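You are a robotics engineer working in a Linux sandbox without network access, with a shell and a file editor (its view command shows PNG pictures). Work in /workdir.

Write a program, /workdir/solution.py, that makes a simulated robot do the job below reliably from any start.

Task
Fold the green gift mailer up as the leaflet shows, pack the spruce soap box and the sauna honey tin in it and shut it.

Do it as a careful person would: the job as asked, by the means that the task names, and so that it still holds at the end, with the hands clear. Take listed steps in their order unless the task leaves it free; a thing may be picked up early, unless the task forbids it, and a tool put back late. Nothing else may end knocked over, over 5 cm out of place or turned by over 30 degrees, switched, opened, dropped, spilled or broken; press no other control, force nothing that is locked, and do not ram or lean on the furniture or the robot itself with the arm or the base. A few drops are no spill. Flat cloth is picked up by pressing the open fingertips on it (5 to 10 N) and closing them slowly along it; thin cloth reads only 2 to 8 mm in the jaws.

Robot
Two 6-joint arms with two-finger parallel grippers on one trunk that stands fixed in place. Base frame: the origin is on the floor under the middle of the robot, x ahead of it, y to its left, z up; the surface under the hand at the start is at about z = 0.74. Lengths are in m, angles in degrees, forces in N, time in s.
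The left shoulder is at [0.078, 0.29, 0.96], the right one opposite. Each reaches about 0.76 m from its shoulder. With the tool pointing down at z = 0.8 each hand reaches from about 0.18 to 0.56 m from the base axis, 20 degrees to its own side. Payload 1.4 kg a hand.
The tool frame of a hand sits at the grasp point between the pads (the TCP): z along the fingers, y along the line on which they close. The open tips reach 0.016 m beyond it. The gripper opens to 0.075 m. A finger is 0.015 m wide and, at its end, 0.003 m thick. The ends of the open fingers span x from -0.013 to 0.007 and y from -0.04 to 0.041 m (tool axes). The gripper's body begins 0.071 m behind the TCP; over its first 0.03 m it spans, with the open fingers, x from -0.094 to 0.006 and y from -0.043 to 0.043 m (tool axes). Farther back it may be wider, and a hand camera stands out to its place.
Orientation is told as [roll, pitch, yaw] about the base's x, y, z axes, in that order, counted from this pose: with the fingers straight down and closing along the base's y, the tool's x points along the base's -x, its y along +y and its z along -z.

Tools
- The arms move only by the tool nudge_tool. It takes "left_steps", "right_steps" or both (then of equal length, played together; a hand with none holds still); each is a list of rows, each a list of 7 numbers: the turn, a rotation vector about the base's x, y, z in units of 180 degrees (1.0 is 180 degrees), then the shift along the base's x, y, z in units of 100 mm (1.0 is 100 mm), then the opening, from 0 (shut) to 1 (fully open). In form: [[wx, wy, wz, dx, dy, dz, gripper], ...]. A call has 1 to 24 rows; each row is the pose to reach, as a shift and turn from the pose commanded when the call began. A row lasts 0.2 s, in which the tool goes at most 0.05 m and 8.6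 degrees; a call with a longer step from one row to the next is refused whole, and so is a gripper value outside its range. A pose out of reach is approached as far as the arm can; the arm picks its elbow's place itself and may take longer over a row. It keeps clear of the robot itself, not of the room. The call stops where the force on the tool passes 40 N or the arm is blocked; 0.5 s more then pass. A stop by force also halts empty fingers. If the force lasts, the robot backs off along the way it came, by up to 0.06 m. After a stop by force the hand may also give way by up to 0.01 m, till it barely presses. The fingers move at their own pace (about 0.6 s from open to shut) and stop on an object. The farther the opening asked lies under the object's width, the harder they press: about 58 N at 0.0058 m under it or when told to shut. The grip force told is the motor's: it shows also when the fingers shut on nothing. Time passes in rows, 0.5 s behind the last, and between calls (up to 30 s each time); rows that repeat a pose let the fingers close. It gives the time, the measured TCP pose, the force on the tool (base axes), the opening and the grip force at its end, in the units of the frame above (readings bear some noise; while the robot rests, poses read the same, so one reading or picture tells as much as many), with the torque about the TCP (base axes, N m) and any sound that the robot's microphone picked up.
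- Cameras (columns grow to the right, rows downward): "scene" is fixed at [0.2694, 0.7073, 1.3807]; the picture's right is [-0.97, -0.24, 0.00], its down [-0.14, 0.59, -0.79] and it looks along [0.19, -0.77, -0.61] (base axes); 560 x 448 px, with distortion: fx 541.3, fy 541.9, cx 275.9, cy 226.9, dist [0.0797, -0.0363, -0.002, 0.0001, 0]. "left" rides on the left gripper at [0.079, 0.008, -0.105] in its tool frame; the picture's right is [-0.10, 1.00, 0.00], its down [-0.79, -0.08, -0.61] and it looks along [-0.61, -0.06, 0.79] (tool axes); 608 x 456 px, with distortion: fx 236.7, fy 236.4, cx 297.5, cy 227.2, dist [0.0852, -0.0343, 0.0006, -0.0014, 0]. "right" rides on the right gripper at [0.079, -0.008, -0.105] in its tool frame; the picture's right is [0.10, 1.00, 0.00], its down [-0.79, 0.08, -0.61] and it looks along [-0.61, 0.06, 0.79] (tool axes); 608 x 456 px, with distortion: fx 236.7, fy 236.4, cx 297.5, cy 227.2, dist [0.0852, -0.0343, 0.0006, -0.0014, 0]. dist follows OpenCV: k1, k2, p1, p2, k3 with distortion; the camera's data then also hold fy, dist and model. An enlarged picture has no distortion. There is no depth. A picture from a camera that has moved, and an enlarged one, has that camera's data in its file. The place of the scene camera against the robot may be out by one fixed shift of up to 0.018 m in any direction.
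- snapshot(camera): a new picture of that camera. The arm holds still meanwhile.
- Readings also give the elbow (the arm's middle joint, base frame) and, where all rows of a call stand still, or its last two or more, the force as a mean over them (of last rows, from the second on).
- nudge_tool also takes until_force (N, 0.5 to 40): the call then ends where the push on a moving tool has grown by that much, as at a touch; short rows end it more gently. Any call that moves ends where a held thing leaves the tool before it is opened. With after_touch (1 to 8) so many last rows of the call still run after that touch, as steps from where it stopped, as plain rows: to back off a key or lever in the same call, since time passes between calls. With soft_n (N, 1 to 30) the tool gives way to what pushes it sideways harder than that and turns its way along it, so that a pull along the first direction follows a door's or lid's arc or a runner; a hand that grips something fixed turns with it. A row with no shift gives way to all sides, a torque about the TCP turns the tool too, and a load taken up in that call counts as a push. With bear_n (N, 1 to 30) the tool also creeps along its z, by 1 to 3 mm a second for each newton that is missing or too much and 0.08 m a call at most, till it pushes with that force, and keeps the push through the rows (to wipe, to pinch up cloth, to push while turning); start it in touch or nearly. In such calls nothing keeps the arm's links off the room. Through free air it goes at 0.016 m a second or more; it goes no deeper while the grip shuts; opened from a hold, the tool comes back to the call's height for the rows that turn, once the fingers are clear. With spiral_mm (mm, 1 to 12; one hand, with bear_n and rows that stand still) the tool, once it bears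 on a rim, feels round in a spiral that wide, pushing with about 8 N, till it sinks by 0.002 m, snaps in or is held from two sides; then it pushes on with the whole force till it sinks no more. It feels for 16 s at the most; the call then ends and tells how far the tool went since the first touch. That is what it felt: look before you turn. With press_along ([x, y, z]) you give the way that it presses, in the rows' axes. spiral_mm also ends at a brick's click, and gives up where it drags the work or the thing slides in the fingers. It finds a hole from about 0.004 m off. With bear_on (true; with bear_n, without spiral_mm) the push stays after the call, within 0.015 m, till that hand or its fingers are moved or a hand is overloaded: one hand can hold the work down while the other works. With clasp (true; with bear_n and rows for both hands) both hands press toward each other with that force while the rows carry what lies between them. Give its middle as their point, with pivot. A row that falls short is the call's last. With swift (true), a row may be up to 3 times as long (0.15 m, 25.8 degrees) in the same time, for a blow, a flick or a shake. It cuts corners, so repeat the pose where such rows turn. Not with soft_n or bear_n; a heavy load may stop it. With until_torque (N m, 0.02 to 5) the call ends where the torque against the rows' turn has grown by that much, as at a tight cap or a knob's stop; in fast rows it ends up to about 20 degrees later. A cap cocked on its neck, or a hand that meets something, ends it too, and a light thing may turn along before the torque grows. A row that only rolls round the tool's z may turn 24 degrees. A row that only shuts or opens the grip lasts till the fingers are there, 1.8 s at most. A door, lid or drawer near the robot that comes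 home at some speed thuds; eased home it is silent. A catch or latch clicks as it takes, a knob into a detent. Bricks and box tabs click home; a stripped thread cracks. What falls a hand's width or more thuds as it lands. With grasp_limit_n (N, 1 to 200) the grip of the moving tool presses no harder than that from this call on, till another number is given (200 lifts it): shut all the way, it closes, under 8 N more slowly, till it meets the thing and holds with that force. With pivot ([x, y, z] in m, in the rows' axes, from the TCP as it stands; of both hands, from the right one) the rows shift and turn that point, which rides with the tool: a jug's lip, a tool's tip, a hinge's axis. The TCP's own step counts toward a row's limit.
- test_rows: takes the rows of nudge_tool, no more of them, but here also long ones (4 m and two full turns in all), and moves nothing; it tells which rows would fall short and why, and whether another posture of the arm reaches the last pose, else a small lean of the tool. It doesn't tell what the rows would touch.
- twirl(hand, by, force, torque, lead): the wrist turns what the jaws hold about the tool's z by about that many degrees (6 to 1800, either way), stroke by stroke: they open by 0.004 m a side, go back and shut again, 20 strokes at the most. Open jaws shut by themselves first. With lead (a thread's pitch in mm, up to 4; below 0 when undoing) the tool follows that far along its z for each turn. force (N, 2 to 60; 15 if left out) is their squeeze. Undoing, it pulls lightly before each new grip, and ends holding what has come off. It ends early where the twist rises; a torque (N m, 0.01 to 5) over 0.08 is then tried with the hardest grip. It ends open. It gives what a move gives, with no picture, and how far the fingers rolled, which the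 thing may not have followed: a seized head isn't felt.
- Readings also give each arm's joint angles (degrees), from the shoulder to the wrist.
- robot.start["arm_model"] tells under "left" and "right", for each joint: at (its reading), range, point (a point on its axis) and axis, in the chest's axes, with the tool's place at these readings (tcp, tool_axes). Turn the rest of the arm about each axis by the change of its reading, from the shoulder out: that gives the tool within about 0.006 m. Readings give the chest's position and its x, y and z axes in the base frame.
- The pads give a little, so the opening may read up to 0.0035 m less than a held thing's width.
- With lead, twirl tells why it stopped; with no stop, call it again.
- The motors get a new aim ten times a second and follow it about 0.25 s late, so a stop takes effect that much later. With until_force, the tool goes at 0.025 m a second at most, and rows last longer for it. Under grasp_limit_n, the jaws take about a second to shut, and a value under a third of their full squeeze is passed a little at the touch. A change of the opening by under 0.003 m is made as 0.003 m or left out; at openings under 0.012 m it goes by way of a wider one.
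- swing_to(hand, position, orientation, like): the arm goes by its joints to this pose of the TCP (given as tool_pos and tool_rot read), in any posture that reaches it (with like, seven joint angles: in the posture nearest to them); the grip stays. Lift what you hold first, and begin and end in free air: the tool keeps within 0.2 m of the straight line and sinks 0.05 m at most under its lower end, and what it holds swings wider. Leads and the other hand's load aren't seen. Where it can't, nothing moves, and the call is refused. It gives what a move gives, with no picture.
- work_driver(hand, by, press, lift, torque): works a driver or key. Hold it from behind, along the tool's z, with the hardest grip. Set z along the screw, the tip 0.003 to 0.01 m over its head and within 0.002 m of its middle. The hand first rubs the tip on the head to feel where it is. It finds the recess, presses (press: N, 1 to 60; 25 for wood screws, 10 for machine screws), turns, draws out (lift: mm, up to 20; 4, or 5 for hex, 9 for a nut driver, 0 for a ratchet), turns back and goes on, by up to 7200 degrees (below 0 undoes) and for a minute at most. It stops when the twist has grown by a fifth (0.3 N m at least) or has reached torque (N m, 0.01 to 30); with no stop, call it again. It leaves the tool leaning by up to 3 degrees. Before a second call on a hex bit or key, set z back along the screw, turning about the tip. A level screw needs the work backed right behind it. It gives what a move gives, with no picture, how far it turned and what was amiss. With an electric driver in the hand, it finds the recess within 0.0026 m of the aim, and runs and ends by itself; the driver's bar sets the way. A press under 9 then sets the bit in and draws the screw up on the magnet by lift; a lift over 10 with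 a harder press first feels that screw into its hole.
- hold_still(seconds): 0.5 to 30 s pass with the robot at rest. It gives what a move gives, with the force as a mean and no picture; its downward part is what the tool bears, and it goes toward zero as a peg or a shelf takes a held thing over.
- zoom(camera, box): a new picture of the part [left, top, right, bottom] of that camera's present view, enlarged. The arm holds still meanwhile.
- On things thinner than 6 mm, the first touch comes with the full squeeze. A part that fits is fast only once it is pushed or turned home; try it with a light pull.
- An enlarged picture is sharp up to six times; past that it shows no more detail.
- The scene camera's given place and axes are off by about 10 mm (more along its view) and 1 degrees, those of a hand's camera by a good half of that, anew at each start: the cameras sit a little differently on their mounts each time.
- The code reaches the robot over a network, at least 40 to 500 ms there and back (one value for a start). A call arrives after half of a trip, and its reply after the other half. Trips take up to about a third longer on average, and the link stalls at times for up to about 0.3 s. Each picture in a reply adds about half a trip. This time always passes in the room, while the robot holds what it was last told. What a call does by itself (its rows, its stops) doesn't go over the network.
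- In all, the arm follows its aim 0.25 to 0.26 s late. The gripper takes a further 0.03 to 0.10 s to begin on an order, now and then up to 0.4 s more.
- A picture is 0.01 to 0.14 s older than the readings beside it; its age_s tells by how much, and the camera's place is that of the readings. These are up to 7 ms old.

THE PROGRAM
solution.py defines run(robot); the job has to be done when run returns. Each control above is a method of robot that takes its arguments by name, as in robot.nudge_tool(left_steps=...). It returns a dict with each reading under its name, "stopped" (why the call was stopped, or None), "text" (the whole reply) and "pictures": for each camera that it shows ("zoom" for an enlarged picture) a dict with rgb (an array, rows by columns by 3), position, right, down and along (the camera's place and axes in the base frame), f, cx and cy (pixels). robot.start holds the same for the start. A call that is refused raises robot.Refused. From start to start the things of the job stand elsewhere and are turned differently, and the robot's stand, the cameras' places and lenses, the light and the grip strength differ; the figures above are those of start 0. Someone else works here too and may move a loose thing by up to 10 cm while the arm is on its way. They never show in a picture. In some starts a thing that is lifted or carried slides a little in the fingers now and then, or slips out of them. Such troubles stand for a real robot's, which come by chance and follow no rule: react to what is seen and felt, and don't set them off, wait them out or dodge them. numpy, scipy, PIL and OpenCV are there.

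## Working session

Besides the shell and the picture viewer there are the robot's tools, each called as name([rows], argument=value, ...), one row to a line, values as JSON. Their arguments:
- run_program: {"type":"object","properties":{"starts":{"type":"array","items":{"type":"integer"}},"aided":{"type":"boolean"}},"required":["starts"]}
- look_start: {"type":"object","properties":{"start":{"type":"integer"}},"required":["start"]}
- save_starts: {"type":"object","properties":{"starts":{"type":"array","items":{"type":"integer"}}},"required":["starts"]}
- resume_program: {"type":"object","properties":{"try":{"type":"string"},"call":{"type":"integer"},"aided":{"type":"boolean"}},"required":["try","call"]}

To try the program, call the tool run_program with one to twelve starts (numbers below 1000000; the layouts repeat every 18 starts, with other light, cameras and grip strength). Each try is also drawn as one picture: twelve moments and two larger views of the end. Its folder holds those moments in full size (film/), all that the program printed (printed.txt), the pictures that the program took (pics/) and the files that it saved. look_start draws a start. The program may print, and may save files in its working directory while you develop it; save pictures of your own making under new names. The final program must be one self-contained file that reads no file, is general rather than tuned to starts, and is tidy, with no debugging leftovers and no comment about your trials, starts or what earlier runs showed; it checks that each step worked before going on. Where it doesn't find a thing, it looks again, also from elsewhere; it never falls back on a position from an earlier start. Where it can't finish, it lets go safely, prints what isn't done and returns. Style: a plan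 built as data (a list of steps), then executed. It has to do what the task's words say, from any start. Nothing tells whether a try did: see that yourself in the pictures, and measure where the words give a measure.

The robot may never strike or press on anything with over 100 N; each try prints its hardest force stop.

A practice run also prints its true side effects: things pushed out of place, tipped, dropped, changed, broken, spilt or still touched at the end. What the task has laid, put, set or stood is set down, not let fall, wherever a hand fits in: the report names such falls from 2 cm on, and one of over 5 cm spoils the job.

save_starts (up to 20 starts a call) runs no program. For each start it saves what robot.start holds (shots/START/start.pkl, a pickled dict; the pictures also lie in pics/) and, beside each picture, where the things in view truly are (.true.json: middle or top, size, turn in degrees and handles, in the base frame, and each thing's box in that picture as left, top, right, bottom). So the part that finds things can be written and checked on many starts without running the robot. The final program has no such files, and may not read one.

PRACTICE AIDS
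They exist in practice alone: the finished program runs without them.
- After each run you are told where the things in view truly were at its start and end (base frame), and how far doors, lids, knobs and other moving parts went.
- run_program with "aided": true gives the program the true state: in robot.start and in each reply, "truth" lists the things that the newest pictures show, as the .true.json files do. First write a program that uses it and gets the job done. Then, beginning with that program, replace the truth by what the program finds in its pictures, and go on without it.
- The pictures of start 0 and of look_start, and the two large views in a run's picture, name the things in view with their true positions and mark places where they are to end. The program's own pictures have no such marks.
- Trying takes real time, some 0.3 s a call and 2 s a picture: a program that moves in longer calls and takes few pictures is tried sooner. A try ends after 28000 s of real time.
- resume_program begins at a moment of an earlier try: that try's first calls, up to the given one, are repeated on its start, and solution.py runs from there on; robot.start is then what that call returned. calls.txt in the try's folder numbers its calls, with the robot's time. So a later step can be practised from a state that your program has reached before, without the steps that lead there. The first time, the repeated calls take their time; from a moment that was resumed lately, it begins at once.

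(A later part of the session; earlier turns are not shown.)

```bash
cd /workdir/dev; ls; cat src/a_geo.py
```

```text
chk.py
dry.py
e1.py
e2.py
e3.py
e4.py
e5.py
e6.py
e7.py
e8.py
g1.py
g2.py
gfit.py
gfit0.py
gfit1.py
gfit2.py
gfit3.py
go.sh
guard.pkl
guard2.pkl
guard_x.npy
guard_x0.npy
guard_x1.npy
kfit.py
kin.py
last.sh
lib0.py
lib1.py
mont.py
pnp.pkl
res.sh
s1.py
src
t.py
top.py
v1.py
v2.py
v3.py
v4.py
v5.py
vlib.py
x0.py
x1.py
import cv2
import numpy as np
from scipy.optimize import least_squares
from scipy.spatial.transform import Rotation

# Lengths are in mm, angles in degrees and forces in N. The mailer's own axes are
# U (from the front wall to the lid), V (to its left) and UP, from the middle of its base.
U, V, UP = np.eye(3)
LEFT, RIGHT = 1, -1
NAME = {LEFT: 'left', RIGHT: 'right'}


def vec(*a):
    return np.array(a, float)


def unit(v):
    return np.asarray(v, float) / np.linalg.norm(v)


def sin(a):
    return np.sin(np.radians(a))


def cos(a):
    return np.cos(np.radians(a))


def heading(a):
    return vec(cos(a), sin(a), 0)


def turn(axis, angle=1.0):
    """Rotation matrix about an axis."""
    return cv2.Rodrigues(np.radians(np.asarray(axis, float) * angle))[0]


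def turn_of(R):
    """Rotation vector of a matrix, in degrees."""
    return Rotation.from_matrix(R).as_rotvec(degrees=True)


def attitude(camera, *leans):
    """Tool axes: fingers down and the camera toward a heading, then leant by (heading, angle) pairs."""
    x = heading(camera)
    R = np.column_stack([x, np.cross(-UP, x), -UP])
    for toward, angle in leans:
        R = turn(heading(toward + 90), angle) @ R
    return R


class Frame:
    """A rigid placement."""

    def __init__(self, R=np.eye(3), t=np.zeros(3)):
        self.R, self.t = np.asarray(R, float), np.asarray(t, float)

    def __call__(self, p):
        return np.asarray(p, float) @ self.R.T + self.t

    def __matmul__(self, other):
        return Frame(self.R @ other.R, self(other.t))

    @property
    def inv(self):
        return Frame(self.R.T, -self.R.T @ self.t)

    @property
    def yaw(self):
        return np.degrees(np.arctan2(self.R[1, 0], self.R[0, 0]))


def on_table(x, y, yaw, z=740.0):
    return Frame(turn(UP, yaw), vec(x, y, z))


# ---------------------------------------------------------------- the arms
SHOULDER = {LEFT: vec(60, 300, 960), RIGHT: vec(60, -300, 960)}
UPPER_ARM, FOREARM, WRIST, TOOL, TOOL_SIDE, ELBOW_ZERO = 264.0, 252.2, 73.9, 166.4, 43.7, 13.76
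JOINT_LOW, JOINT_HIGH = vec(-148, -88, 25, -88, 2, -118), vec(173, 118, 175, 88, 178, 118)
SAG = vec(0, 0.1, 0.06, 0.7, 1.9, 0.8)                      # degrees per N m that the readings miss
GIVE = SAG + np.degrees(1 / vec(280, 300, 250, 35, 13, 8))  # degrees per N m in all


def joints(hand, tool):
    """Joint angles that give a tool frame, or None."""
    x, _, z = tool.R.T
    w = tool.t - TOOL * z - TOOL_SIDE * x - SHOULDER[hand]
    swing = np.degrees(np.arctan2(w[1], w[0]))
    out, across = heading(swing), heading(swing + 90)
    pitch = np.degrees(np.arctan2(z @ out, z[2])) % 360
    r, h = np.hypot(w[0], w[1]) - 20 - WRIST * sin(pitch), w[2] - WRIST * cos(pitch)
    c = (r * r + h * h - UPPER_ARM ** 2 - FOREARM ** 2) / (2 * UPPER_ARM * FOREARM)
    if abs(c) > 1:
        return None
    bend = np.degrees(np.arccos(c))
    q2 = np.degrees(np.arctan2(r, h) - np.arctan2(FOREARM * sin(bend), UPPER_ARM + FOREARM * c))
    x0 = out * cos(pitch) - UP * sin(pitch)
    roll = np.degrees(np.arctan2(x @ np.cross(z, x0), x @ x0))
    side = np.degrees(np.arcsin(np.clip(z @ across, -1, 1)))
    return vec(-hand * swing, q2, bend + ELBOW_ZERO, pitch - q2 - bend - ELBOW_ZERO, 90 + hand * side, -hand * roll)


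def arm_at(hand, q):
    """Tool frame, and a point on and the axis of each joint."""
    out, across = heading(-hand * q[0]), heading(90 - hand * q[0])

    def way(a):
        return out * sin(a) + UP * cos(a)

    pitch, side = q[1] + q[2] + q[3], hand * (q[4] - 90)
    p2 = SHOULDER[hand] + 20 * out
    p3 = p2 + UPPER_ARM * way(q[1])
    p4 = p3 + FOREARM * way(q[1] + q[2] - ELBOW_ZERO)
    w = p4 + WRIST * way(pitch)
    z, x0 = way(pitch) * cos(side) + across * sin(side), way(pitch + 90)
    x = x0 * cos(q[5]) - hand * np.cross(z, x0) * sin(q[5])
    tool = Frame(np.column_stack([x, np.cross(z, x), z]), w + TOOL * z + TOOL_SIDE * x)
    points = np.array([SHOULDER[hand], p2, p3, p4, w, w])
    return tool, points, np.array([-hand * UP, across, across, across, -hand * x0, -hand * z])


def joint_room(hand, tool):
    q = joints(hand, tool)
    return -99.0 if q is None else min((q - JOINT_LOW).min(), (JOINT_HIGH - q).min())


def loaded(hand, tool, at, force):
    """The command that makes the soft arm push with a force at a point while the tool stays where it is."""
    q = joints(hand, tool)
    if q is None:
        return tool
    _, points, axes = arm_at(hand, q)
    return arm_at(hand, q + GIVE * (np.cross(axes, at - points) @ force) / 1000)[0]


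# ---------------------------------------------------------------- the mailer
CARD = 3.0


def blank():
    """Panels of the flat blank: name -> (parent, point on the crease, way from the crease, outline)."""
    def box(u0, u1, v):
        return [(u0, -v), (u1, -v), (u1, v), (u0, v)]

    corner = [(252 + 20 * sin(a), 52.5 + 20 * cos(a)) for a in (0, 22.5, 45, 67.5, 90)]
    tuck = [(219, 72.5), *corner, *[(u, -v) for u, v in corner[::-1]], (219, -72.5)]
    notch = [(-114 + 10 * sin(a), 10 * cos(a)) for a in range(0, 181, 45)]
    panels = {'base': (None, None, None, box(-54, 54, 88)),
              'front': ('base', (-54, 0), -U, [(-114, -85), (-54, -85), (-54, 85), (-114, 85), *notch]),
              'back': ('base', (54, 0), U, box(54, 114.7, 85)),
              'lid': ('back', (114.7, 0), U, box(114.7, 219, 77.5)),
              'tuck': ('lid', (219, 0), U, tuck)}
    ear = [(112, 85), (110.5, 109), (97, 135), (61.5, 135), (57, 130), (56, 85)]
    wing = [(116, 77.5), (118, 90), (124, 101), (134, 111), (146, 121), (159, 130), (192, 130), (210, 77.5)]
    inner = [(48, 156), (48, 214.5), (36, 214.5), (36, 218.5), (19, 218.5), (19, 214.5)]
    for s, side in NAME.items():
        for name, parent, v, outline in (
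                ('front ear', 'front', 85, [(-u, v) for u, v in ear]), ('back ear', 'back', 85, ear),
                ('wing', 'lid', 77.5, wing),
                ('outer', 'base', 88.2, [(-54.5, 88.2), (54.5, 88.2), (54.5, 149.3), (-54.5, 149.3)]),
                ('top', side + ' outer', 149.3, [(-50.5, 149.3), (50.5, 149.3), (50.5, 156), (-50.5, 156)]),
                ('inner', side + ' top', 156, inner + [(-u, v) for u, v in inner[::-1]])):
            panels[f'{side} {name}'] = (parent, (0, s * v), s * V, [(u, s * v) for u, v in outline])
    return panels


PANELS = blank()


def folded(angles):
    """Where each panel has gone from its place in the flat blank, for these crease angles."""
    frames = {'base': Frame()}
    for name, (parent, point, way, _) in PANELS.items():
        if parent:
            R, p = turn(np.cross(way, UP), angles.get(name, 0.0)), vec(*point, CARD / 2)
            frames[name] = frames[parent] @ Frame(R, p - R @ p)
    return frames
```

```bash
cd /workdir/dev; cat src/b_rig.py; cat x0.py; cat x1.py; cat e7.py; cat go.sh last.sh res.sh
```

```text
# ---------------------------------------------------------------- moving
class Trouble(Exception):
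    """A step did not go as it should."""


class Pose:
    """A fingertip at a point, with tool axes R. With finger (a direction) it is the pad on that side,
    else the middle between the pads; push is the force that it is to bring to bear."""

    def __init__(self, point, R, opening=0.0, finger=None, push=None, corner=0.0):
        self.point, self.R, self.opening, self.finger = np.asarray(point, float), R, opening, finger
        self.push, self.corner = push, corner

    def but(self, shift=(0, 0, 0), **changes):
        other = Pose(self.point + shift, self.R, self.opening, self.finger, self.push, self.corner)
        other.__dict__.update(changes)
        return other

    @property
    def tip(self):
        side = 0 if self.finger is None else np.sign(self.R[:, 1] @ self.finger)
        return vec(self.corner, side * self.opening / 2, 16)

    @property
    def tool(self):
        return Frame(self.R, self.point - self.R @ self.tip)


class Arms:
    """Moves the hands through poses that are given in the axes of self.work."""

    def __init__(self, robot):
        self.robot, self.reading = robot, robot.start
        self.work = Frame()
        self.aim = {h: self.read(h) for h in NAME}
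        self.opening = {h: min(75.0, self.width(h)) for h in NAME}
        self.pose = {}

    def read(self, hand):
        R = Rotation.from_euler('xyz', self.reading[NAME[hand] + '_tool_rot'], degrees=True).as_matrix()
        return Frame(R @ np.diag([-1.0, 1, -1]), 1000 * np.array(self.reading[NAME[hand] + '_tool_pos']))

    def width(self, hand):
        return 1000 * self.reading[NAME[hand] + '_grip_width']

    def grip(self, hand):
        return self.reading[NAME[hand] + '_grip_force']

    def force(self, hand):
        return self.work.R.T @ self.reading[NAME[hand] + '_ft_force']

    def as_read(self, hand, tool):
        return tool

    def as_true(self, hand, tool):
        return tool

    def tool(self, hand):
        """Where the tool is, in the work's axes."""
        return self.work.inv @ self.as_true(hand, self.read(hand))

    def tip(self, hand):
        return self.tool(hand)(self.pose[hand].tip)

    def command(self, hand, pose):
        tool = self.as_read(hand, self.work @ pose.tool)
        if pose.push is not None:
            tool = loaded(hand, tool, tool(pose.tip), self.work.R @ pose.push)
        return tool

    def move(self, paths, step=40.0, swing=8.0, **options):
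        """Plays {hand: poses} together; tells whether they were played to their end."""
        paths = {h: p if isinstance(p, list) else [p] for h, p in paths.items()}
        now = {h: (self.aim[h], self.opening[h]) for h in paths}
        rows = {h: [] for h in paths}
        for i in range(max(map(len, paths.values()))):
            poses = {h: p[min(i, len(p) - 1)] for h, p in paths.items()}
            goal = {h: (self.command(h, p), p.opening) for h, p in poses.items()}
            legs = {h: (goal[h][0].t - now[h][0].t, turn_of(goal[h][0].R @ now[h][0].R.T)) for h in paths}
            count = max(1, *(int(np.ceil(max(np.linalg.norm(d) / step, np.linalg.norm(w) / swing)))
                             for d, w in legs.values()))
            for h, (d, w) in legs.items():
                tool, opening = now[h]
                rows[h] += [(Frame(turn(w, k) @ tool.R, tool.t + k * d), opening + k * (goal[h][1] - opening))
                            for k in np.arange(1, count + 1) / count]
            now = goal
        self.pose.update(poses)
        return all(self.play({h: r[i:i + 24] for h, r in rows.items()}, options)
                   for i in range(0, len(rows[h]), 24))

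    def play(self, rows, options):
        steps = {NAME[h] + '_steps': [[*map(float, turn_of(tool.R @ self.aim[h].R.T) / 180),
                                       *map(float, (tool.t - self.aim[h].t) / 100),
                                       float(np.clip(opening / 75, 0, 1))] for tool, opening in r]
                 for h, r in rows.items()}
        self.reading = self.robot.nudge_tool(**steps, **options)
        cut = bool(self.reading['stopped']) or any('reach' in key for key in self.reading)
        for h, r in rows.items():
            self.aim[h], self.opening[h] = self.read(h) if cut else r[-1][0], r[-1][1]
        return not cut

    def go(self, hand, *poses, **options):
        return self.move({hand: list(poses)}, **options)

    def here(self, hand):
        tool = self.work.inv @ self.as_true(hand, self.aim[hand])
        return Pose(tool(vec(0, 0, 16)), tool.R, self.opening[hand])

    def travel(self, hand, pose, height):
        """Up to a height, across, and down to a pose."""
        start = self.here(hand)
        return self.go(hand, *[p.but(UP * max(0, height - p.point[2]), push=None) for p in (start, pose)], pose)


def polar(hinge, way, angle, radius):
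    """The point at a radius on a flap that lay along way from its hinge and has turned up by an angle."""
    return np.asarray(hinge, float) + radius * (way * cos(angle) + UP * sin(angle))


import builtins,pickle
from PIL import Image
np.set_printoptions(precision=1,suppress=True,linewidth=200)
def print(*a):
    with open('log.txt','a') as f: builtins.print(*a,file=f)
TN={'front wall':'front','back wall':'back','lid':'lid','tuck flap':'tuck'}
for _s in ('left','right'):
    for _a,_b in (('front ear','front ear'),('back ear','back ear'),('outer wall','outer'),('wall top','top'),('inner wall','inner'),('lid wing','wing')): TN[f'{_s} {_a}']=f'{_s} {_b}'
def ab(k): return k[0].upper() if ' ' not in k else ''.join(w[0] for w in k.split())
def thing(r,n): return next((t for t in r.get('truth',[]) if t['name']==n),None)
def ff(a): return ','.join(f'{x:.0f}' for x in a)
class Dev:
    def truth(s): return getattr(s,'tr',s.reading)
    def true_angles(s): return {TN[t['name'][18:]]:t['now'] for t in s.truth().get('truth',[]) if 'now' in t}
    def true_frame(s):
        m=thing(s.truth(),'green gift mailer')
        return m and on_table(m['centre'][0]*1000,m['centre'][1]*1000,m['yaw']+90)
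    def play(s,rows,options):
        ok=super().play(rows,options); s.tr=s.reading
        if not ok: print('   !',str(s.reading['stopped'])[:90],[str(v)[:110] for k,v in s.reading.items() if 'reach' in k])
        return ok
    def picture(s,hand):
        r=s.robot; s.tr=r.snapshot(camera=NAME[hand]); p=s.tr['pictures'][NAME[hand]]; s.nl=getattr(s,'nl',0)+1
        pickle.dump((hand,p,s.reading,s.tr.get('truth'),{k:getattr(s,k) for k in('state','doubt','rest','mount_errors','angles')}),open(f'look{s.nl:02d}.pkl','wb'))
        class R: snapshot=staticmethod(lambda camera:s.tr)
        s.robot=R
        try: return super().picture(hand)
        finally: s.robot=r
    def look(s,hand,moved=3.,**k):
        w=s.work; a=s.tool(hand)(TIP); ok=super().look(hand,moved,**k)
        if not ok or s.share<.75 or k or np.linalg.norm(s.tool(hand)(TIP)-a)>5: print(f'   look{s.nl} {NAME[hand][0]} {s.share:.2f} d{ff(s.tool(hand)(TIP)-a)}',*[f"{ab(n.replace('_',' '))}={s.angles.get(n.replace('_',' '),0):.0f}" for n in k],'|',s.st())
        m=s.true_frame()
        if m: s.ref=m
        return ok
    def st(s):
        o=' '.join(f'{ab(k)}={v:.0f}' for k,v in sorted(s.true_angles().items()) if abs(v)>1.5); m=thing(s.truth(),'green gift mailer')
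        if m:
            w=getattr(s,'ref',s.work); d=w.inv(np.array(m['centre'])*1000)-[0,0,1]; y=(m['yaw']+90-w.yaw+180)%360-180
            if np.abs(d).max()>1.6 or abs(y)>1.2 or m['tilt']>1: o+=f" M{ff(d)} y{y:.0f} t{m['tilt']}"
        return o
    def pr(s,tag,*hands):
        print(tag,*[f"{NAME[h][0]} {ff(s.tip(h))} e{ff(s.tip(h)-s.pose[h].point)} F{ff(s.force(h))} g{s.width(h):.0f}/{s.grip(h):.1f}" for h in hands],'|',s.st())
    def scene(s):
        s.tr=s.robot.snapshot(camera='scene'); s.sc=s.tr['pictures']['scene']; return s.sc
    def shot(s,name,at=(0,0,30),size=400,cam='scene'):
        if cam=='scene':
            c=s.sc if hasattr(s,'sc') else s.scene(); d=s.work(at)/1000-c['position']; z=d@c['along']; u=c['cx']+c['f']*(d@c['right'])/z; v=c['cy']+c['f']*(d@c['down'])/z
            w=min(280,c['f']*size/2000/z); h=w*0.8; u=np.clip(u,w,560-w); v=np.clip(v,h,448-h)
            s.tr=s.robot.zoom(camera='scene',box=[int(u-w),int(v-h),int(u+w),int(v+h)]); p=s.tr['pictures']['zoom']
        else: s.tr=s.robot.snapshot(camera=cam); p=s.tr['pictures'][cam]
        Image.fromarray(p['rgb']).save(name+'.png'); pickle.dump((p,s.reading,s.tr.get('truth')),open(name+'.pkl','wb'))
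    def ckpt(s,name):
        pickle.dump({k:v for k,v in s.__dict__.items() if k not in('robot','tr','sc')}|{'reading':{k:v for k,v in s.reading.items() if k!='pictures'}},open(f'ck_{name}.pkl','wb')) if 'dry' not in s.reading else 0
        print(f'== ckpt {name} call {getattr(s.robot,"n",0)} t={s.reading["clock"]}')
class Count:
    def __init__(s,r,n=0): s.r=r; s.n=n; s.start=r.start; s.Refused=r.Refused; s.m=getattr(r,'m',None)
    def __getattr__(s,k):
        def f(**a): s.n+=1; return getattr(s.r,k)(**a)
        return f
class _P(pickle.Pickler):
    def reducer_override(s,o):
        if type(o).__name__ in('Frame','Pose','View'): return dict,([('__c',type(o).__name__),*o.__dict__.items()],)
        return NotImplemented
pickle.dump=lambda o,f:_P(f).dump(o)
def revive(o):
    if isinstance(o,dict):
        d={k:revive(v) for k,v in o.items() if k!='__c'}
        if '__c' not in o: return d
        x=object.__new__(globals()[o['__c']]); x.__dict__=d; return x
    return type(o)(map(revive,o)) if isinstance(o,(list,tuple)) else o
def stages(cls,robot,todo):
    ck=globals().get('CK'); names=[f.__name__ for f in todo]
    if ck and 'dry' not in robot.start:
        import base64; b=object.__new__(cls); b.__dict__=revive(pickle.loads(base64.b64decode(ck[2]))); b.robot=Count(robot,ck[1]); todo=todo[names.index(ck[0])+1:]
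    else: b=cls(Count(robot))
    try:
        for f in todo: f(b); b.ckpt(f.__name__)
    except Trouble as e: print('TROUBLE',e); b.shot('trouble')
L,R=LEFT,RIGHT
class X(Dev,Tracker):
    def need(s,ok,why):
        if not ok and 'dry' not in s.reading: raise Trouble(why)
    def hold(s,h,P,A,F=22,hi=100,g=0,**loose):
        low=min((A@vec(x,y*(g/2+3),0))[2] for x in(-8,7) for y in(-1,1)); p=Pose(np.array(P)-low*UP,A,g)
        s.travel(h,p.but(20*UP),hi); s.look(h,2,**loose); f=F*0.7; s.go(h,p,p.but(push=-f*UP),step=8)
        for _ in range(3):
            if abs(s.force(h)[2]-F)<4 or 'dry' in s.reading: break
            f+=0.7*(F-s.force(h)[2]); s.go(h,p.but(push=-f*UP))
        s.pr('hold',h)
    def catch(s,h,E,way,A,load,hi=80,g=40,corner=0):
        p=Pose(E+way*6,A,g,way,corner=corner); s.travel(h,p.but(18*UP),hi); s.look(h,2); s.scene()
        s.go(h,p.but(-1*UP),step=8); f=load+2; z=-3.
        for k in range(5):
            s.go(h,p.but(z*UP-way*6,push=-way*f),step=8)
            if s.grip(h)>load*0.45 and s.force(h)[2]>2: break
            f+=np.clip(load*1.1-2*s.grip(h),0,3); z-=np.clip((6-s.force(h)[2])/3,-1,2)
        s.pr(f'push{k} {f:.1f} {z:.1f}',h)
        return p,f
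def begin(b):
    if 'dry' not in b.reading: b.state[22:]=(330,-130,0)
    b.look(R,200); b.look(L,.5)
    b.move({h:Pose(b.work.inv((300,260*h,900)),attitude(140*h),70) for h in NAME}); b.look(R,.5); b.look(L,.5)
def first(b):
    b.touch=('front','back')
    b.hold(R,(82,-15,3),attitude(-110,(-80,32)),26)
    A=attitude(90,(180,12)); p,f=b.catch(L,vec(-114,50,0),-U,A,6); H=vec(54,50,0); b.expect=None
    b.go(L,*[p.but(point=polar(H,-U,a,168),push=(U*cos(a)-UP*sin(a))*(f-2)+1.5*vec(sin(a),0,cos(a))) for a in (1,2,4,8,16,24,32,40,48,56)]); b.pr('arc',L)
    b.need(b.grip(L)>1,'slipped')
    b.go(L,*[p.but(point=polar(H,-U,a,r)) for a,r in [(48,160),(40,163),(30,168),(20,178)]],Pose((-122,50,30),A,66,-U)); b.pr('down',L)
def second(b):
    A=attitude(90,(180,12),(90,8)); H=vec(54,50,0); p=Pose(H,A,66,-U)
    for a in (25,40,55,72):
        b.go(L,p.but(point=polar(H,-U,a,168)+A[:,2]*22,push=U*3,opening=66 if a<50 else 40)); b.pr(f'a{a}',L)
    b.need(b.grip(L)>.4,'not hooked')
    p=b.pose[L].but(push=None); b.go(L,*[p.but(opening=g) for g in (30,20,10,0,0)]); b.pr('pinch',L)
    b.need(b.width(L)>.8,'no pinch')
    q=b.pose[R].but(push=None); b.go(R,q.but((0,-15,30)),q.but((0,-150,100)))
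    b.go(L,*[Pose(polar(H,-U,a,108)+UP*36,attitude(90,(180,t),(90,8))) for a,t in [(50,8),(25,4),(10,0),(0,0)]]); b.pr('low',L)
    b.shot('a2'); b.angles.update(front=90,back=30); b.need(b.look(R,10,front=10,back=15,lid=5),'lost')
def over(b):
    b.hold(R,(15,-58,3),attitude(-110,(-80,32)),27,hi=90); b.scene()
    H=vec(-54,65,1.5); p=Pose(polar(H,-U,85,45),attitude(90,(90,18)),40,-U)
    b.go(L,p.but(opening=20),p); b.pr('open',L)
    for a in (95,115,135,155,175,190):
        b.go(L,p.but(point=polar(H,-U,a,45),push=5*vec(sin(a),0,cos(a)))); b.pr(f'over{a}',L)
    b.shot('a3')
    for a in (150,120,90,60):
        b.go(L,p.but(point=polar(H,-U,a,45))); b.pr(f'back{a}',L)
    b.go(L,p,p.but(UP*40)); b.pr('off',L)
def rev(b):
    H=vec(-54,65,1.5); p=Pose(polar(H,-U,85,45),attitude(90,(90,18)),40,-U); b.go(L,p)
    for a in (100,120,140):
        b.go(L,p.but(point=polar(H,-U,a,45),push=4*vec(sin(a),0,cos(a)))); b.pr(f'again{a}',L)
    b.go(L,p,p.but(UP*40))
    p=p.but(finger=U,opening=60); b.go(L,p.but(point=polar(H,-U,110,90)),p.but(point=polar(H,-U,110,45)))
    for a in (70,50,30,70,110):
        b.go(L,p.but(point=polar(H,-U,a,45))); b.pr(f'rev{a}',L)
def run(robot): stages(X,robot,[begin,first,second,over,rev])
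cat src/a_geo.py src/b_rig.py src/c_see.py src/d_track.py x0.py "$@" > ../solution.py; python3 -m py_compile ../solution.py
cd /workdir; p=$(ls -d runs/* | tail -1 | sed 's/_start.*//'); date
for d in ${p}_*; do rm -f L; ln -s $d L; echo $d; tail -8 $d/printed.txt | cut -c1-300; cut -c1-240 $d/log.txt | tail -n ${1:-200}; done
# sh res.sh rundir stage : append checkpoint to solution.py
python3 - "$@" <<'P'
import sys,base64,re
d='/workdir/runs/'+sys.argv[1]; n=int(re.search(rf'== ckpt {sys.argv[2]} call (\d+)',open(d+'/log.txt').read())[1])
open('/workdir/solution.py','a').write(f"\nCK=({sys.argv[2]!r},{n},{base64.b64encode(open(f'{d}/ck_{sys.argv[2]}.pkl','rb').read())!r})\n"); print(sys.argv[1],'call',n)
P
```

```bash
cd /workdir/dev; cat src/c_see.py src/d_track.py
```

```text
# ---------------------------------------------------------------- seeing
def sample(image, pixels):
    """Values of an image at pixel positions of any shape; nan outside."""
    flat = np.asarray(pixels, np.float32).reshape(-1, 2)
    rows = np.pad(flat, ((0, -len(flat) % 512 + 512), (0, 0))).reshape(-1, 512, 2)
    values = cv2.remap(image, rows, None, cv2.INTER_LINEAR, borderValue=(np.nan,) * 4)
    return values.reshape(-1, *image.shape[2:])[:len(flat)].reshape(np.shape(pixels)[:-1] + image.shape[2:])


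class View:
    """One picture, with its lens and the camera's place as it was told."""

    def __init__(self, picture):
        self.rgb = np.asarray(picture['rgb'], np.float32)
        self.size = self.rgb.shape[:2]
        self.focal = vec(picture['f'], picture.get('fy') or picture['f'])
        self.centre = vec(picture['cx'], picture['cy'])
        self.dist = np.zeros(5) if picture.get('dist') is None else np.array(picture['dist'], float)
        axes = np.column_stack([picture['right'], picture['down'], picture['along']])
        self.camera = Frame(Rotation.from_matrix(axes).as_matrix(), 1000 * np.array(picture['position']))
        r, g, b = cv2.split(cv2.GaussianBlur(self.rgb, (0, 0), 0.7))
        self.bright = np.maximum(np.maximum(r, g), b)
        self.green = g - r
        self.greenness = np.minimum(g - r, 3 * (g - b)) / (g + r + 25)

    def project(self, points):
        """Pixels of points that are given in the camera's axes."""
        z = np.maximum(points[..., 2], 5.0)
        x, y = np.clip(points[..., 0] / z, -4, 4), np.clip(points[..., 1] / z, -4, 4)
        k1, k2, p1, p2, k3 = self.dist
        r2 = np.minimum(x * x + y * y, 2.6)
        scale = 1 + r2 * (k1 + r2 * (k2 + r2 * k3))
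        bent = np.stack([x * scale + 2 * p1 * x * y + p2 * (r2 + 2 * x * x),
                         y * scale + 2 * p2 * x * y + p1 * (r2 + 2 * y * y)], -1)
        return bent * self.focal + self.centre


def rim_samples(spacing=5.0):
    """Points along every panel's outline, with the outline's direction and the panel's number."""
    points, ways, owners = [], [], []
    for number, (_, _, _, outline) in enumerate(PANELS.values()):
        corners = np.column_stack([outline, np.zeros(len(outline))])
        for a, b in zip(corners, np.roll(corners, -1, 0)):
            count = int(np.linalg.norm(b - a) / spacing)
            points += [a + (b - a) * (k + 0.5) / count for k in range(count)]
            ways += [unit(b - a)] * count
            owners += [number] * count
    return np.array(points), np.array(ways), np.array(owners)


RIM, RIM_WAY, RIM_PANEL = rim_samples()


def placed(points, owners, angles):
    frames = folded(angles).values()
    R, t = np.array([f.R for f in frames]), np.array([f.t for f in frames])
    return np.einsum('nij,nj->ni', R[owners], points) + t[owners]


def silhouette(view, seen, angles, scale=1.0):
    """Mask of the mailer, whose axes are seen (a frame) from the camera."""
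    mask = np.zeros([round(n * scale) for n in view.size], np.uint8)
    for face in (0, CARD):
        pixels = view.project(seen(placed(RIM + face * UP, RIM_PANEL, angles)))
        pixels = np.round(16 * ((pixels + 0.5) * scale - 0.5)).astype(np.int32)
        for number in range(len(PANELS)):
            cv2.fillPoly(mask, [pixels[RIM_PANEL == number]], 1, shift=4)
    return mask


def match_rim(view, seen, angles, reach):
    """Finds, across the mailer's expected silhouette and within a reach in pixels, where green ends.
    Gives points of the flat blank, their panels, the pixels found, the normals there, and how
    many points of the silhouette were not hidden."""
    mask = silhouette(view, seen, angles).astype(np.float32)
    faces = [seen(placed(RIM + face * UP, RIM_PANEL, angles)) for face in (0, CARD)]
    low, high = view.project(faces[0]), view.project(faces[1])
    way = view.project(seen(placed(RIM + RIM_WAY, RIM_PANEL, angles))) - low
    normal = way[:, ::-1] * (1, -1) / (np.linalg.norm(way, axis=1, keepdims=True) + 1e-9)
    index, normal = np.tile(np.arange(len(RIM)), 2), np.vstack([normal, -normal])
    upper = np.sum((high - low)[index] * normal, 1) > 0
    pixel = np.where(upper[:, None], high[index], low[index])
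    free = sample(mask, pixel[:, None] + normal[:, None] * vec(2.5, 5)[:, None]).max(1) < 0.3
    keep = free & (faces[0][index, 2] > 30)
    index, normal, upper, pixel = index[keep], normal[keep], upper[keep], pixel[keep]

    offsets = np.arange(-reach - 3, reach + 3.1, 0.5)
    lines = pixel[:, None] + normal[:, None] * offsets[:, None]
    green, greenness, bright = (sample(image, lines) for image in (view.green, view.greenness, view.bright))
    drop = green[:, 4:-8] - green[:, 8:-4]
    edge = (greenness[:, :-12] > 0.13) & (greenness[:, 12:] < 0.05) & (bright[:, 12:] > 70) & (drop > 8)
    score = np.where(edge, drop * (1 - 0.5 * (offsets[6:-6] / reach) ** 2), 0)
    best, rows = np.clip(score.argmax(1), 1, score.shape[1] - 2), np.arange(len(index))
    before, peak, after = (drop[rows, best + k] for k in (-1, 0, 1))
    found = (score.max(1) > 0) & np.isfinite(before + after)
    shift = offsets[6:-6][best] + 0.25 * np.clip((after - before) / np.maximum(2 * peak - before - after, 1e-3), -2, 2)
    points = RIM[index] + CARD * upper[:, None] * UP
    middle = len(offsets) // 2
    in_view = np.minimum(bright[:, middle + 6], np.where(greenness[:, middle - 6] > 0.13, 255, bright[:, middle - 6]))
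    return (points[found], RIM_PANEL[index][found], (pixel + normal * shift[:, None])[found], normal[found],
            np.sum(in_view > 70))


def finger_apex(view, expected, inward):
    """The pixel where a dark finger ends, near an expected one, or None."""
    x, y = np.round(expected).astype(int) - (45, 45)
    patch = cv2.resize(view.rgb[y:y + 105, x:x + 90].max(2), None, fx=4, fy=4, interpolation=cv2.INTER_CUBIC)
    dark, around, apex = np.percentile(patch[-60:], 10), patch[:120], None
    for share in (10, 30):
        level = min((dark + np.percentile(around, share)) / 2, dark + 70)
        labels = cv2.connectedComponents((patch < level).astype(np.uint8))[1]
        below = np.bincount(labels[-8:].ravel())[1:]
        if level < dark + 12 or not below.any():
            return None
        rows, columns = np.nonzero(labels == below.argmax() + 1)
        height = 0.3 * inward * columns - rows
        top = height > height.max() - 4
        apex = vec(columns[top].mean(), rows[top].mean())
        if apex[1] < 24 or not 24 < apex[0] < 336:
            return None
        around = patch[int(apex[1]) - 20:int(apex[1]) - 8, int(apex[0]) - 20:int(apex[0]) + 20]
    return (apex + 0.5) / 4 - 0.5 + (x, y)


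def mount_error(view, mount, opening):
    """How the camera truly sits against its told mount (shift and roll), from the two fingertips; or None."""
    tips = np.array([(6.3, side * (opening / 2 + 0.7), 15.3) for side in (-1, 1)])
    found = [finger_apex(view, view.project(mount.inv(tip)), -np.sign(tip[1])) for tip in tips]
    if any(pixel is None for pixel in found):
        return None
    error = least_squares(lambda x: (view.project(remounted(mount, x).inv(tips)) - found).ravel(), np.zeros(4)).x
    return error if np.abs(error[:3]).max() < 20 and abs(error[3]) < 2.5 else None


def remounted(mount, error):
    return Frame(mount.R @ turn(UP, error[3]), mount.t + error[:3])


# ---------------------------------------------------------------- knowing where the hands and the mailer are
ARM_DOUBT = vec(1, 1.8, 1.8, 2.5, 2, 4, 0.5, 0.5, 0.8, 0.8, 1.5)     # joint zeros, tool tilt, tool shift
LOOK_DOUBT = vec(1.6, 1.6, 1.3, 0.35, 0.35, 0.3)                     # what these leave unexplained
ARM_PART = {LEFT: slice(0, 11), RIGHT: slice(11, 22)}
MAILER_PART = slice(22, 25)
TIP = vec(0, 0, 16)


def sag(hand, q):
    tool, points, axes = arm_at(hand, q)
    masses = ((0.8, tool((-30, 0, -100)), 6), (0.5, points[4], 4), (1.0, points[2:4].mean(0), 3),
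              (1.2, points[1:3].mean(0), 2))
    return SAG * sum(-9.81e-3 * m * np.cross(axes, c - points)[:, 2] * (np.arange(6) < n) for m, c, n in masses)


def nudged(tool, by):
    """A tool frame shifted, and turned about its tip."""
    R = turn(by[3:]) @ tool.R
    return Frame(R, tool(TIP) + by[:3] - R @ TIP)


def true_tool(hand, q, errors, rest):
    """Where the tool is at the joint angles q (with their sag), given the arm's errors."""
    return nudged(arm_at(hand, q + errors[:6])[0] @ Frame(turn(vec(*errors[6:8], 0)), errors[8:]), rest)


class Tracker(Arms):
    """Arms that learn their own errors, the mailer's place and its creases from the hands' pictures."""

    def __init__(self, robot):
        super().__init__(robot)
        self.state = np.zeros(25)
        self.doubt = np.diag(np.r_[ARM_DOUBT, ARM_DOUBT, 0, 0, 0] ** 2)
        self.rest = {h: np.zeros(6) for h in NAME}
        self.mount = {h: self.read(h).inv @ View(robot.start['pictures'][NAME[h]]).camera for h in NAME}
        self.mount_errors = {h: [] for h in NAME}
        self.angles = {}

    def as_true(self, hand, tool):
        q = joints(hand, tool)
        if q is None:
            return tool
        return true_tool(hand, q + sag(hand, q), self.state[ARM_PART[hand]], self.rest[hand])

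    def as_read(self, hand, tool):
        errors = self.state[ARM_PART[hand]]
        q = joints(hand, nudged(tool, -self.rest[hand]) @ Frame(turn(vec(*errors[6:8], 0)), errors[8:]).inv)
        return tool if q is None else arm_at(hand, q - errors[:6] - sag(hand, q))[0]

    def picture(self, hand):
        """A new view from a hand, with the joint angles at which it was taken."""
        view = View(self.robot.snapshot(camera=NAME[hand])['pictures'][NAME[hand]])
        view.hand = hand
        view.q = joints(hand, view.camera @ self.mount[hand].inv)
        if view.q is None:
            raise Trouble(f'the {NAME[hand]} arm is stretched too far to tell where it looks')
        view.q = view.q + sag(hand, view.q)
        if self.width(hand) > 55:
            error = mount_error(view, self.mount[hand], self.width(hand))
            self.mount_errors[hand] += [] if error is None else [error]
        return view

    def eye(self, view, state=None, rest=None):
        """Where the camera of a view truly was."""
        hand, errors = view.hand, self.mount_errors[view.hand]
        mount = remounted(self.mount[hand], np.median(errors, 0)) if errors else self.mount[hand]
        state, rest = self.state if state is None else state, self.rest[hand] if rest is None else rest
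        return true_tool(hand, view.q, state[ARM_PART[hand]], rest) @ mount

    def fit(self, view, place, angles, loose, moved):
        """Fits the mailer's rim in a view, beginning at a place and crease angles. loose tells how unsure
        the angles are and moved how unsure the place is. Gives the share of the rim that fits, and the result."""
        prior = np.r_[self.state[:22], place, np.zeros(6), [angles.get(name, 0.0) for name in loose]]
        doubt = np.diag(np.r_[np.zeros(22), moved, moved, moved / 2, LOOK_DOUBT, list(loose.values())] ** 2)
        doubt[:25, :25] += self.doubt
        root = np.linalg.inv(np.linalg.cholesky(doubt))

        def unpack(x):
            return self.eye(view, x, x[25:31]).inv @ on_table(*x[MAILER_PART]), {**angles, **dict(zip(loose, x[31:]))}

        used = np.r_[ARM_PART[view.hand], 22:len(prior)]
        x, information = prior.copy(), root.T @ root
        for reach in (28, 20, 14, 9, 6, 4, 3):
            seen, now = unpack(x)
            points, owners, pixels, normals, tried = match_rim(view, seen, now, reach)
            if len(points) < 25:
                return 0.0, None
            shape = placed(points, owners, now)

            def misses(seen, shape):
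                return np.sum((view.project(seen(shape)) - pixels) * normals, 1)

            base, slopes = misses(seen, shape), np.zeros((len(points), len(x)))
            for k in used:
                other, bent = unpack(x + 0.05 * (np.arange(len(x)) == k))
                slopes[:, k] = (misses(other, placed(points, owners, bent) if k > 30 else shape) - base) / 0.05
            change = np.zeros(len(x))
            for _ in range(6):
                weights = 1 / (1 + ((base + slopes @ change) / (reach / 4)) ** 2) / max(1.5, reach / 2) ** 2
                information = root.T @ root + slopes.T @ (slopes * weights[:, None])
                change = np.linalg.solve(information, root.T @ root @ (prior - x) - slopes.T @ (weights * base))
            x += change
        share = np.sum(np.abs(base + slopes @ change) < 1.5) / max(tried, 40)
        return share, (x, np.linalg.inv(information), unpack(x)[1])

    def accept(self, view, result):
        x, doubt, self.angles = result
        self.state, self.doubt, self.rest[view.hand] = x[:25], doubt[:25, :25], x[25:31]
        self.work = on_table(*x[MAILER_PART])

    def search(self, view, seeds, angles):
        """The place at which the mailer covers the green of a view best."""
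        eye, scale = self.eye(view).inv, 0.2
        vote = np.where(view.greenness > 0.13, 1, np.where(view.bright > 70, -1, 0)).astype(np.float32)
        vote = cv2.resize(vote, [round(n * scale) for n in view.size[::-1]], interpolation=cv2.INTER_AREA)
        outlines = [frame(np.column_stack([PANELS[name][3], np.zeros(len(PANELS[name][3]))]))
                    for name, frame in folded(angles).items()]
        corners, cuts = np.vstack(outlines), np.cumsum([len(o) for o in outlines])[:-1]

        def cover(place):
            pixels = np.round(16 * scale * view.project((eye @ on_table(*place))(corners))).astype(np.int32)
            mask = np.zeros(vote.shape, np.uint8)
            for polygon in np.split(pixels, cuts):
                cv2.fillPoly(mask, [polygon], 1, shift=4)
            return float(np.sum(vote * mask))

        def climb(place, steps):
            best = cover(place)
            for step in steps:
                for _ in range(6):
                    tries = [place + way * step * vec(1, 1, 0.4) for way in np.vstack([np.eye(3), -np.eye(3)])]
                    scores = [cover(p) for p in tries]
                    if max(scores) <= best:
                        break
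                    best, place = max(scores), tries[int(np.argmax(scores))]
            return best, tuple(place)

        rough = sorted((climb(np.asarray(seed, float), (40, 20)) for seed in seeds), reverse=True)
        return np.array(max(climb(np.array(place), (10, 5, 2.5)) for _, place in rough[:3])[1])

    def look(self, hand, moved=3.0, **loose):
        """Takes a picture and brings the mailer's place up to date, and the angles of the creases named
        (with how unsure each is). Tells whether the mailer was found."""
        view, place = self.picture(hand), self.state[MAILER_PART]
        loose = {name.replace('_', ' '): doubt for name, doubt in loose.items()}
        share, result = self.fit(view, place, self.angles, loose, moved) if moved < 50 else (0.0, None)
        if share < 0.7:
            turns = range(-30, 31, 30) if moved < 150 else range(-180, 180, 30)
            seeds = [place + (dx, dy, a) for dx, dy in ((0, 0), (70, 0), (-70, 0), (0, 70), (0, -70)) for a in turns]
            again = self.fit(view, self.search(view, seeds, self.angles), self.angles, loose, 25.0)
            share, result = again if again[0] > share + 0.05 else (share, result)
        self.share = share
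        if share > 0.5:
            self.accept(view, result)
        return share > 0.5
```

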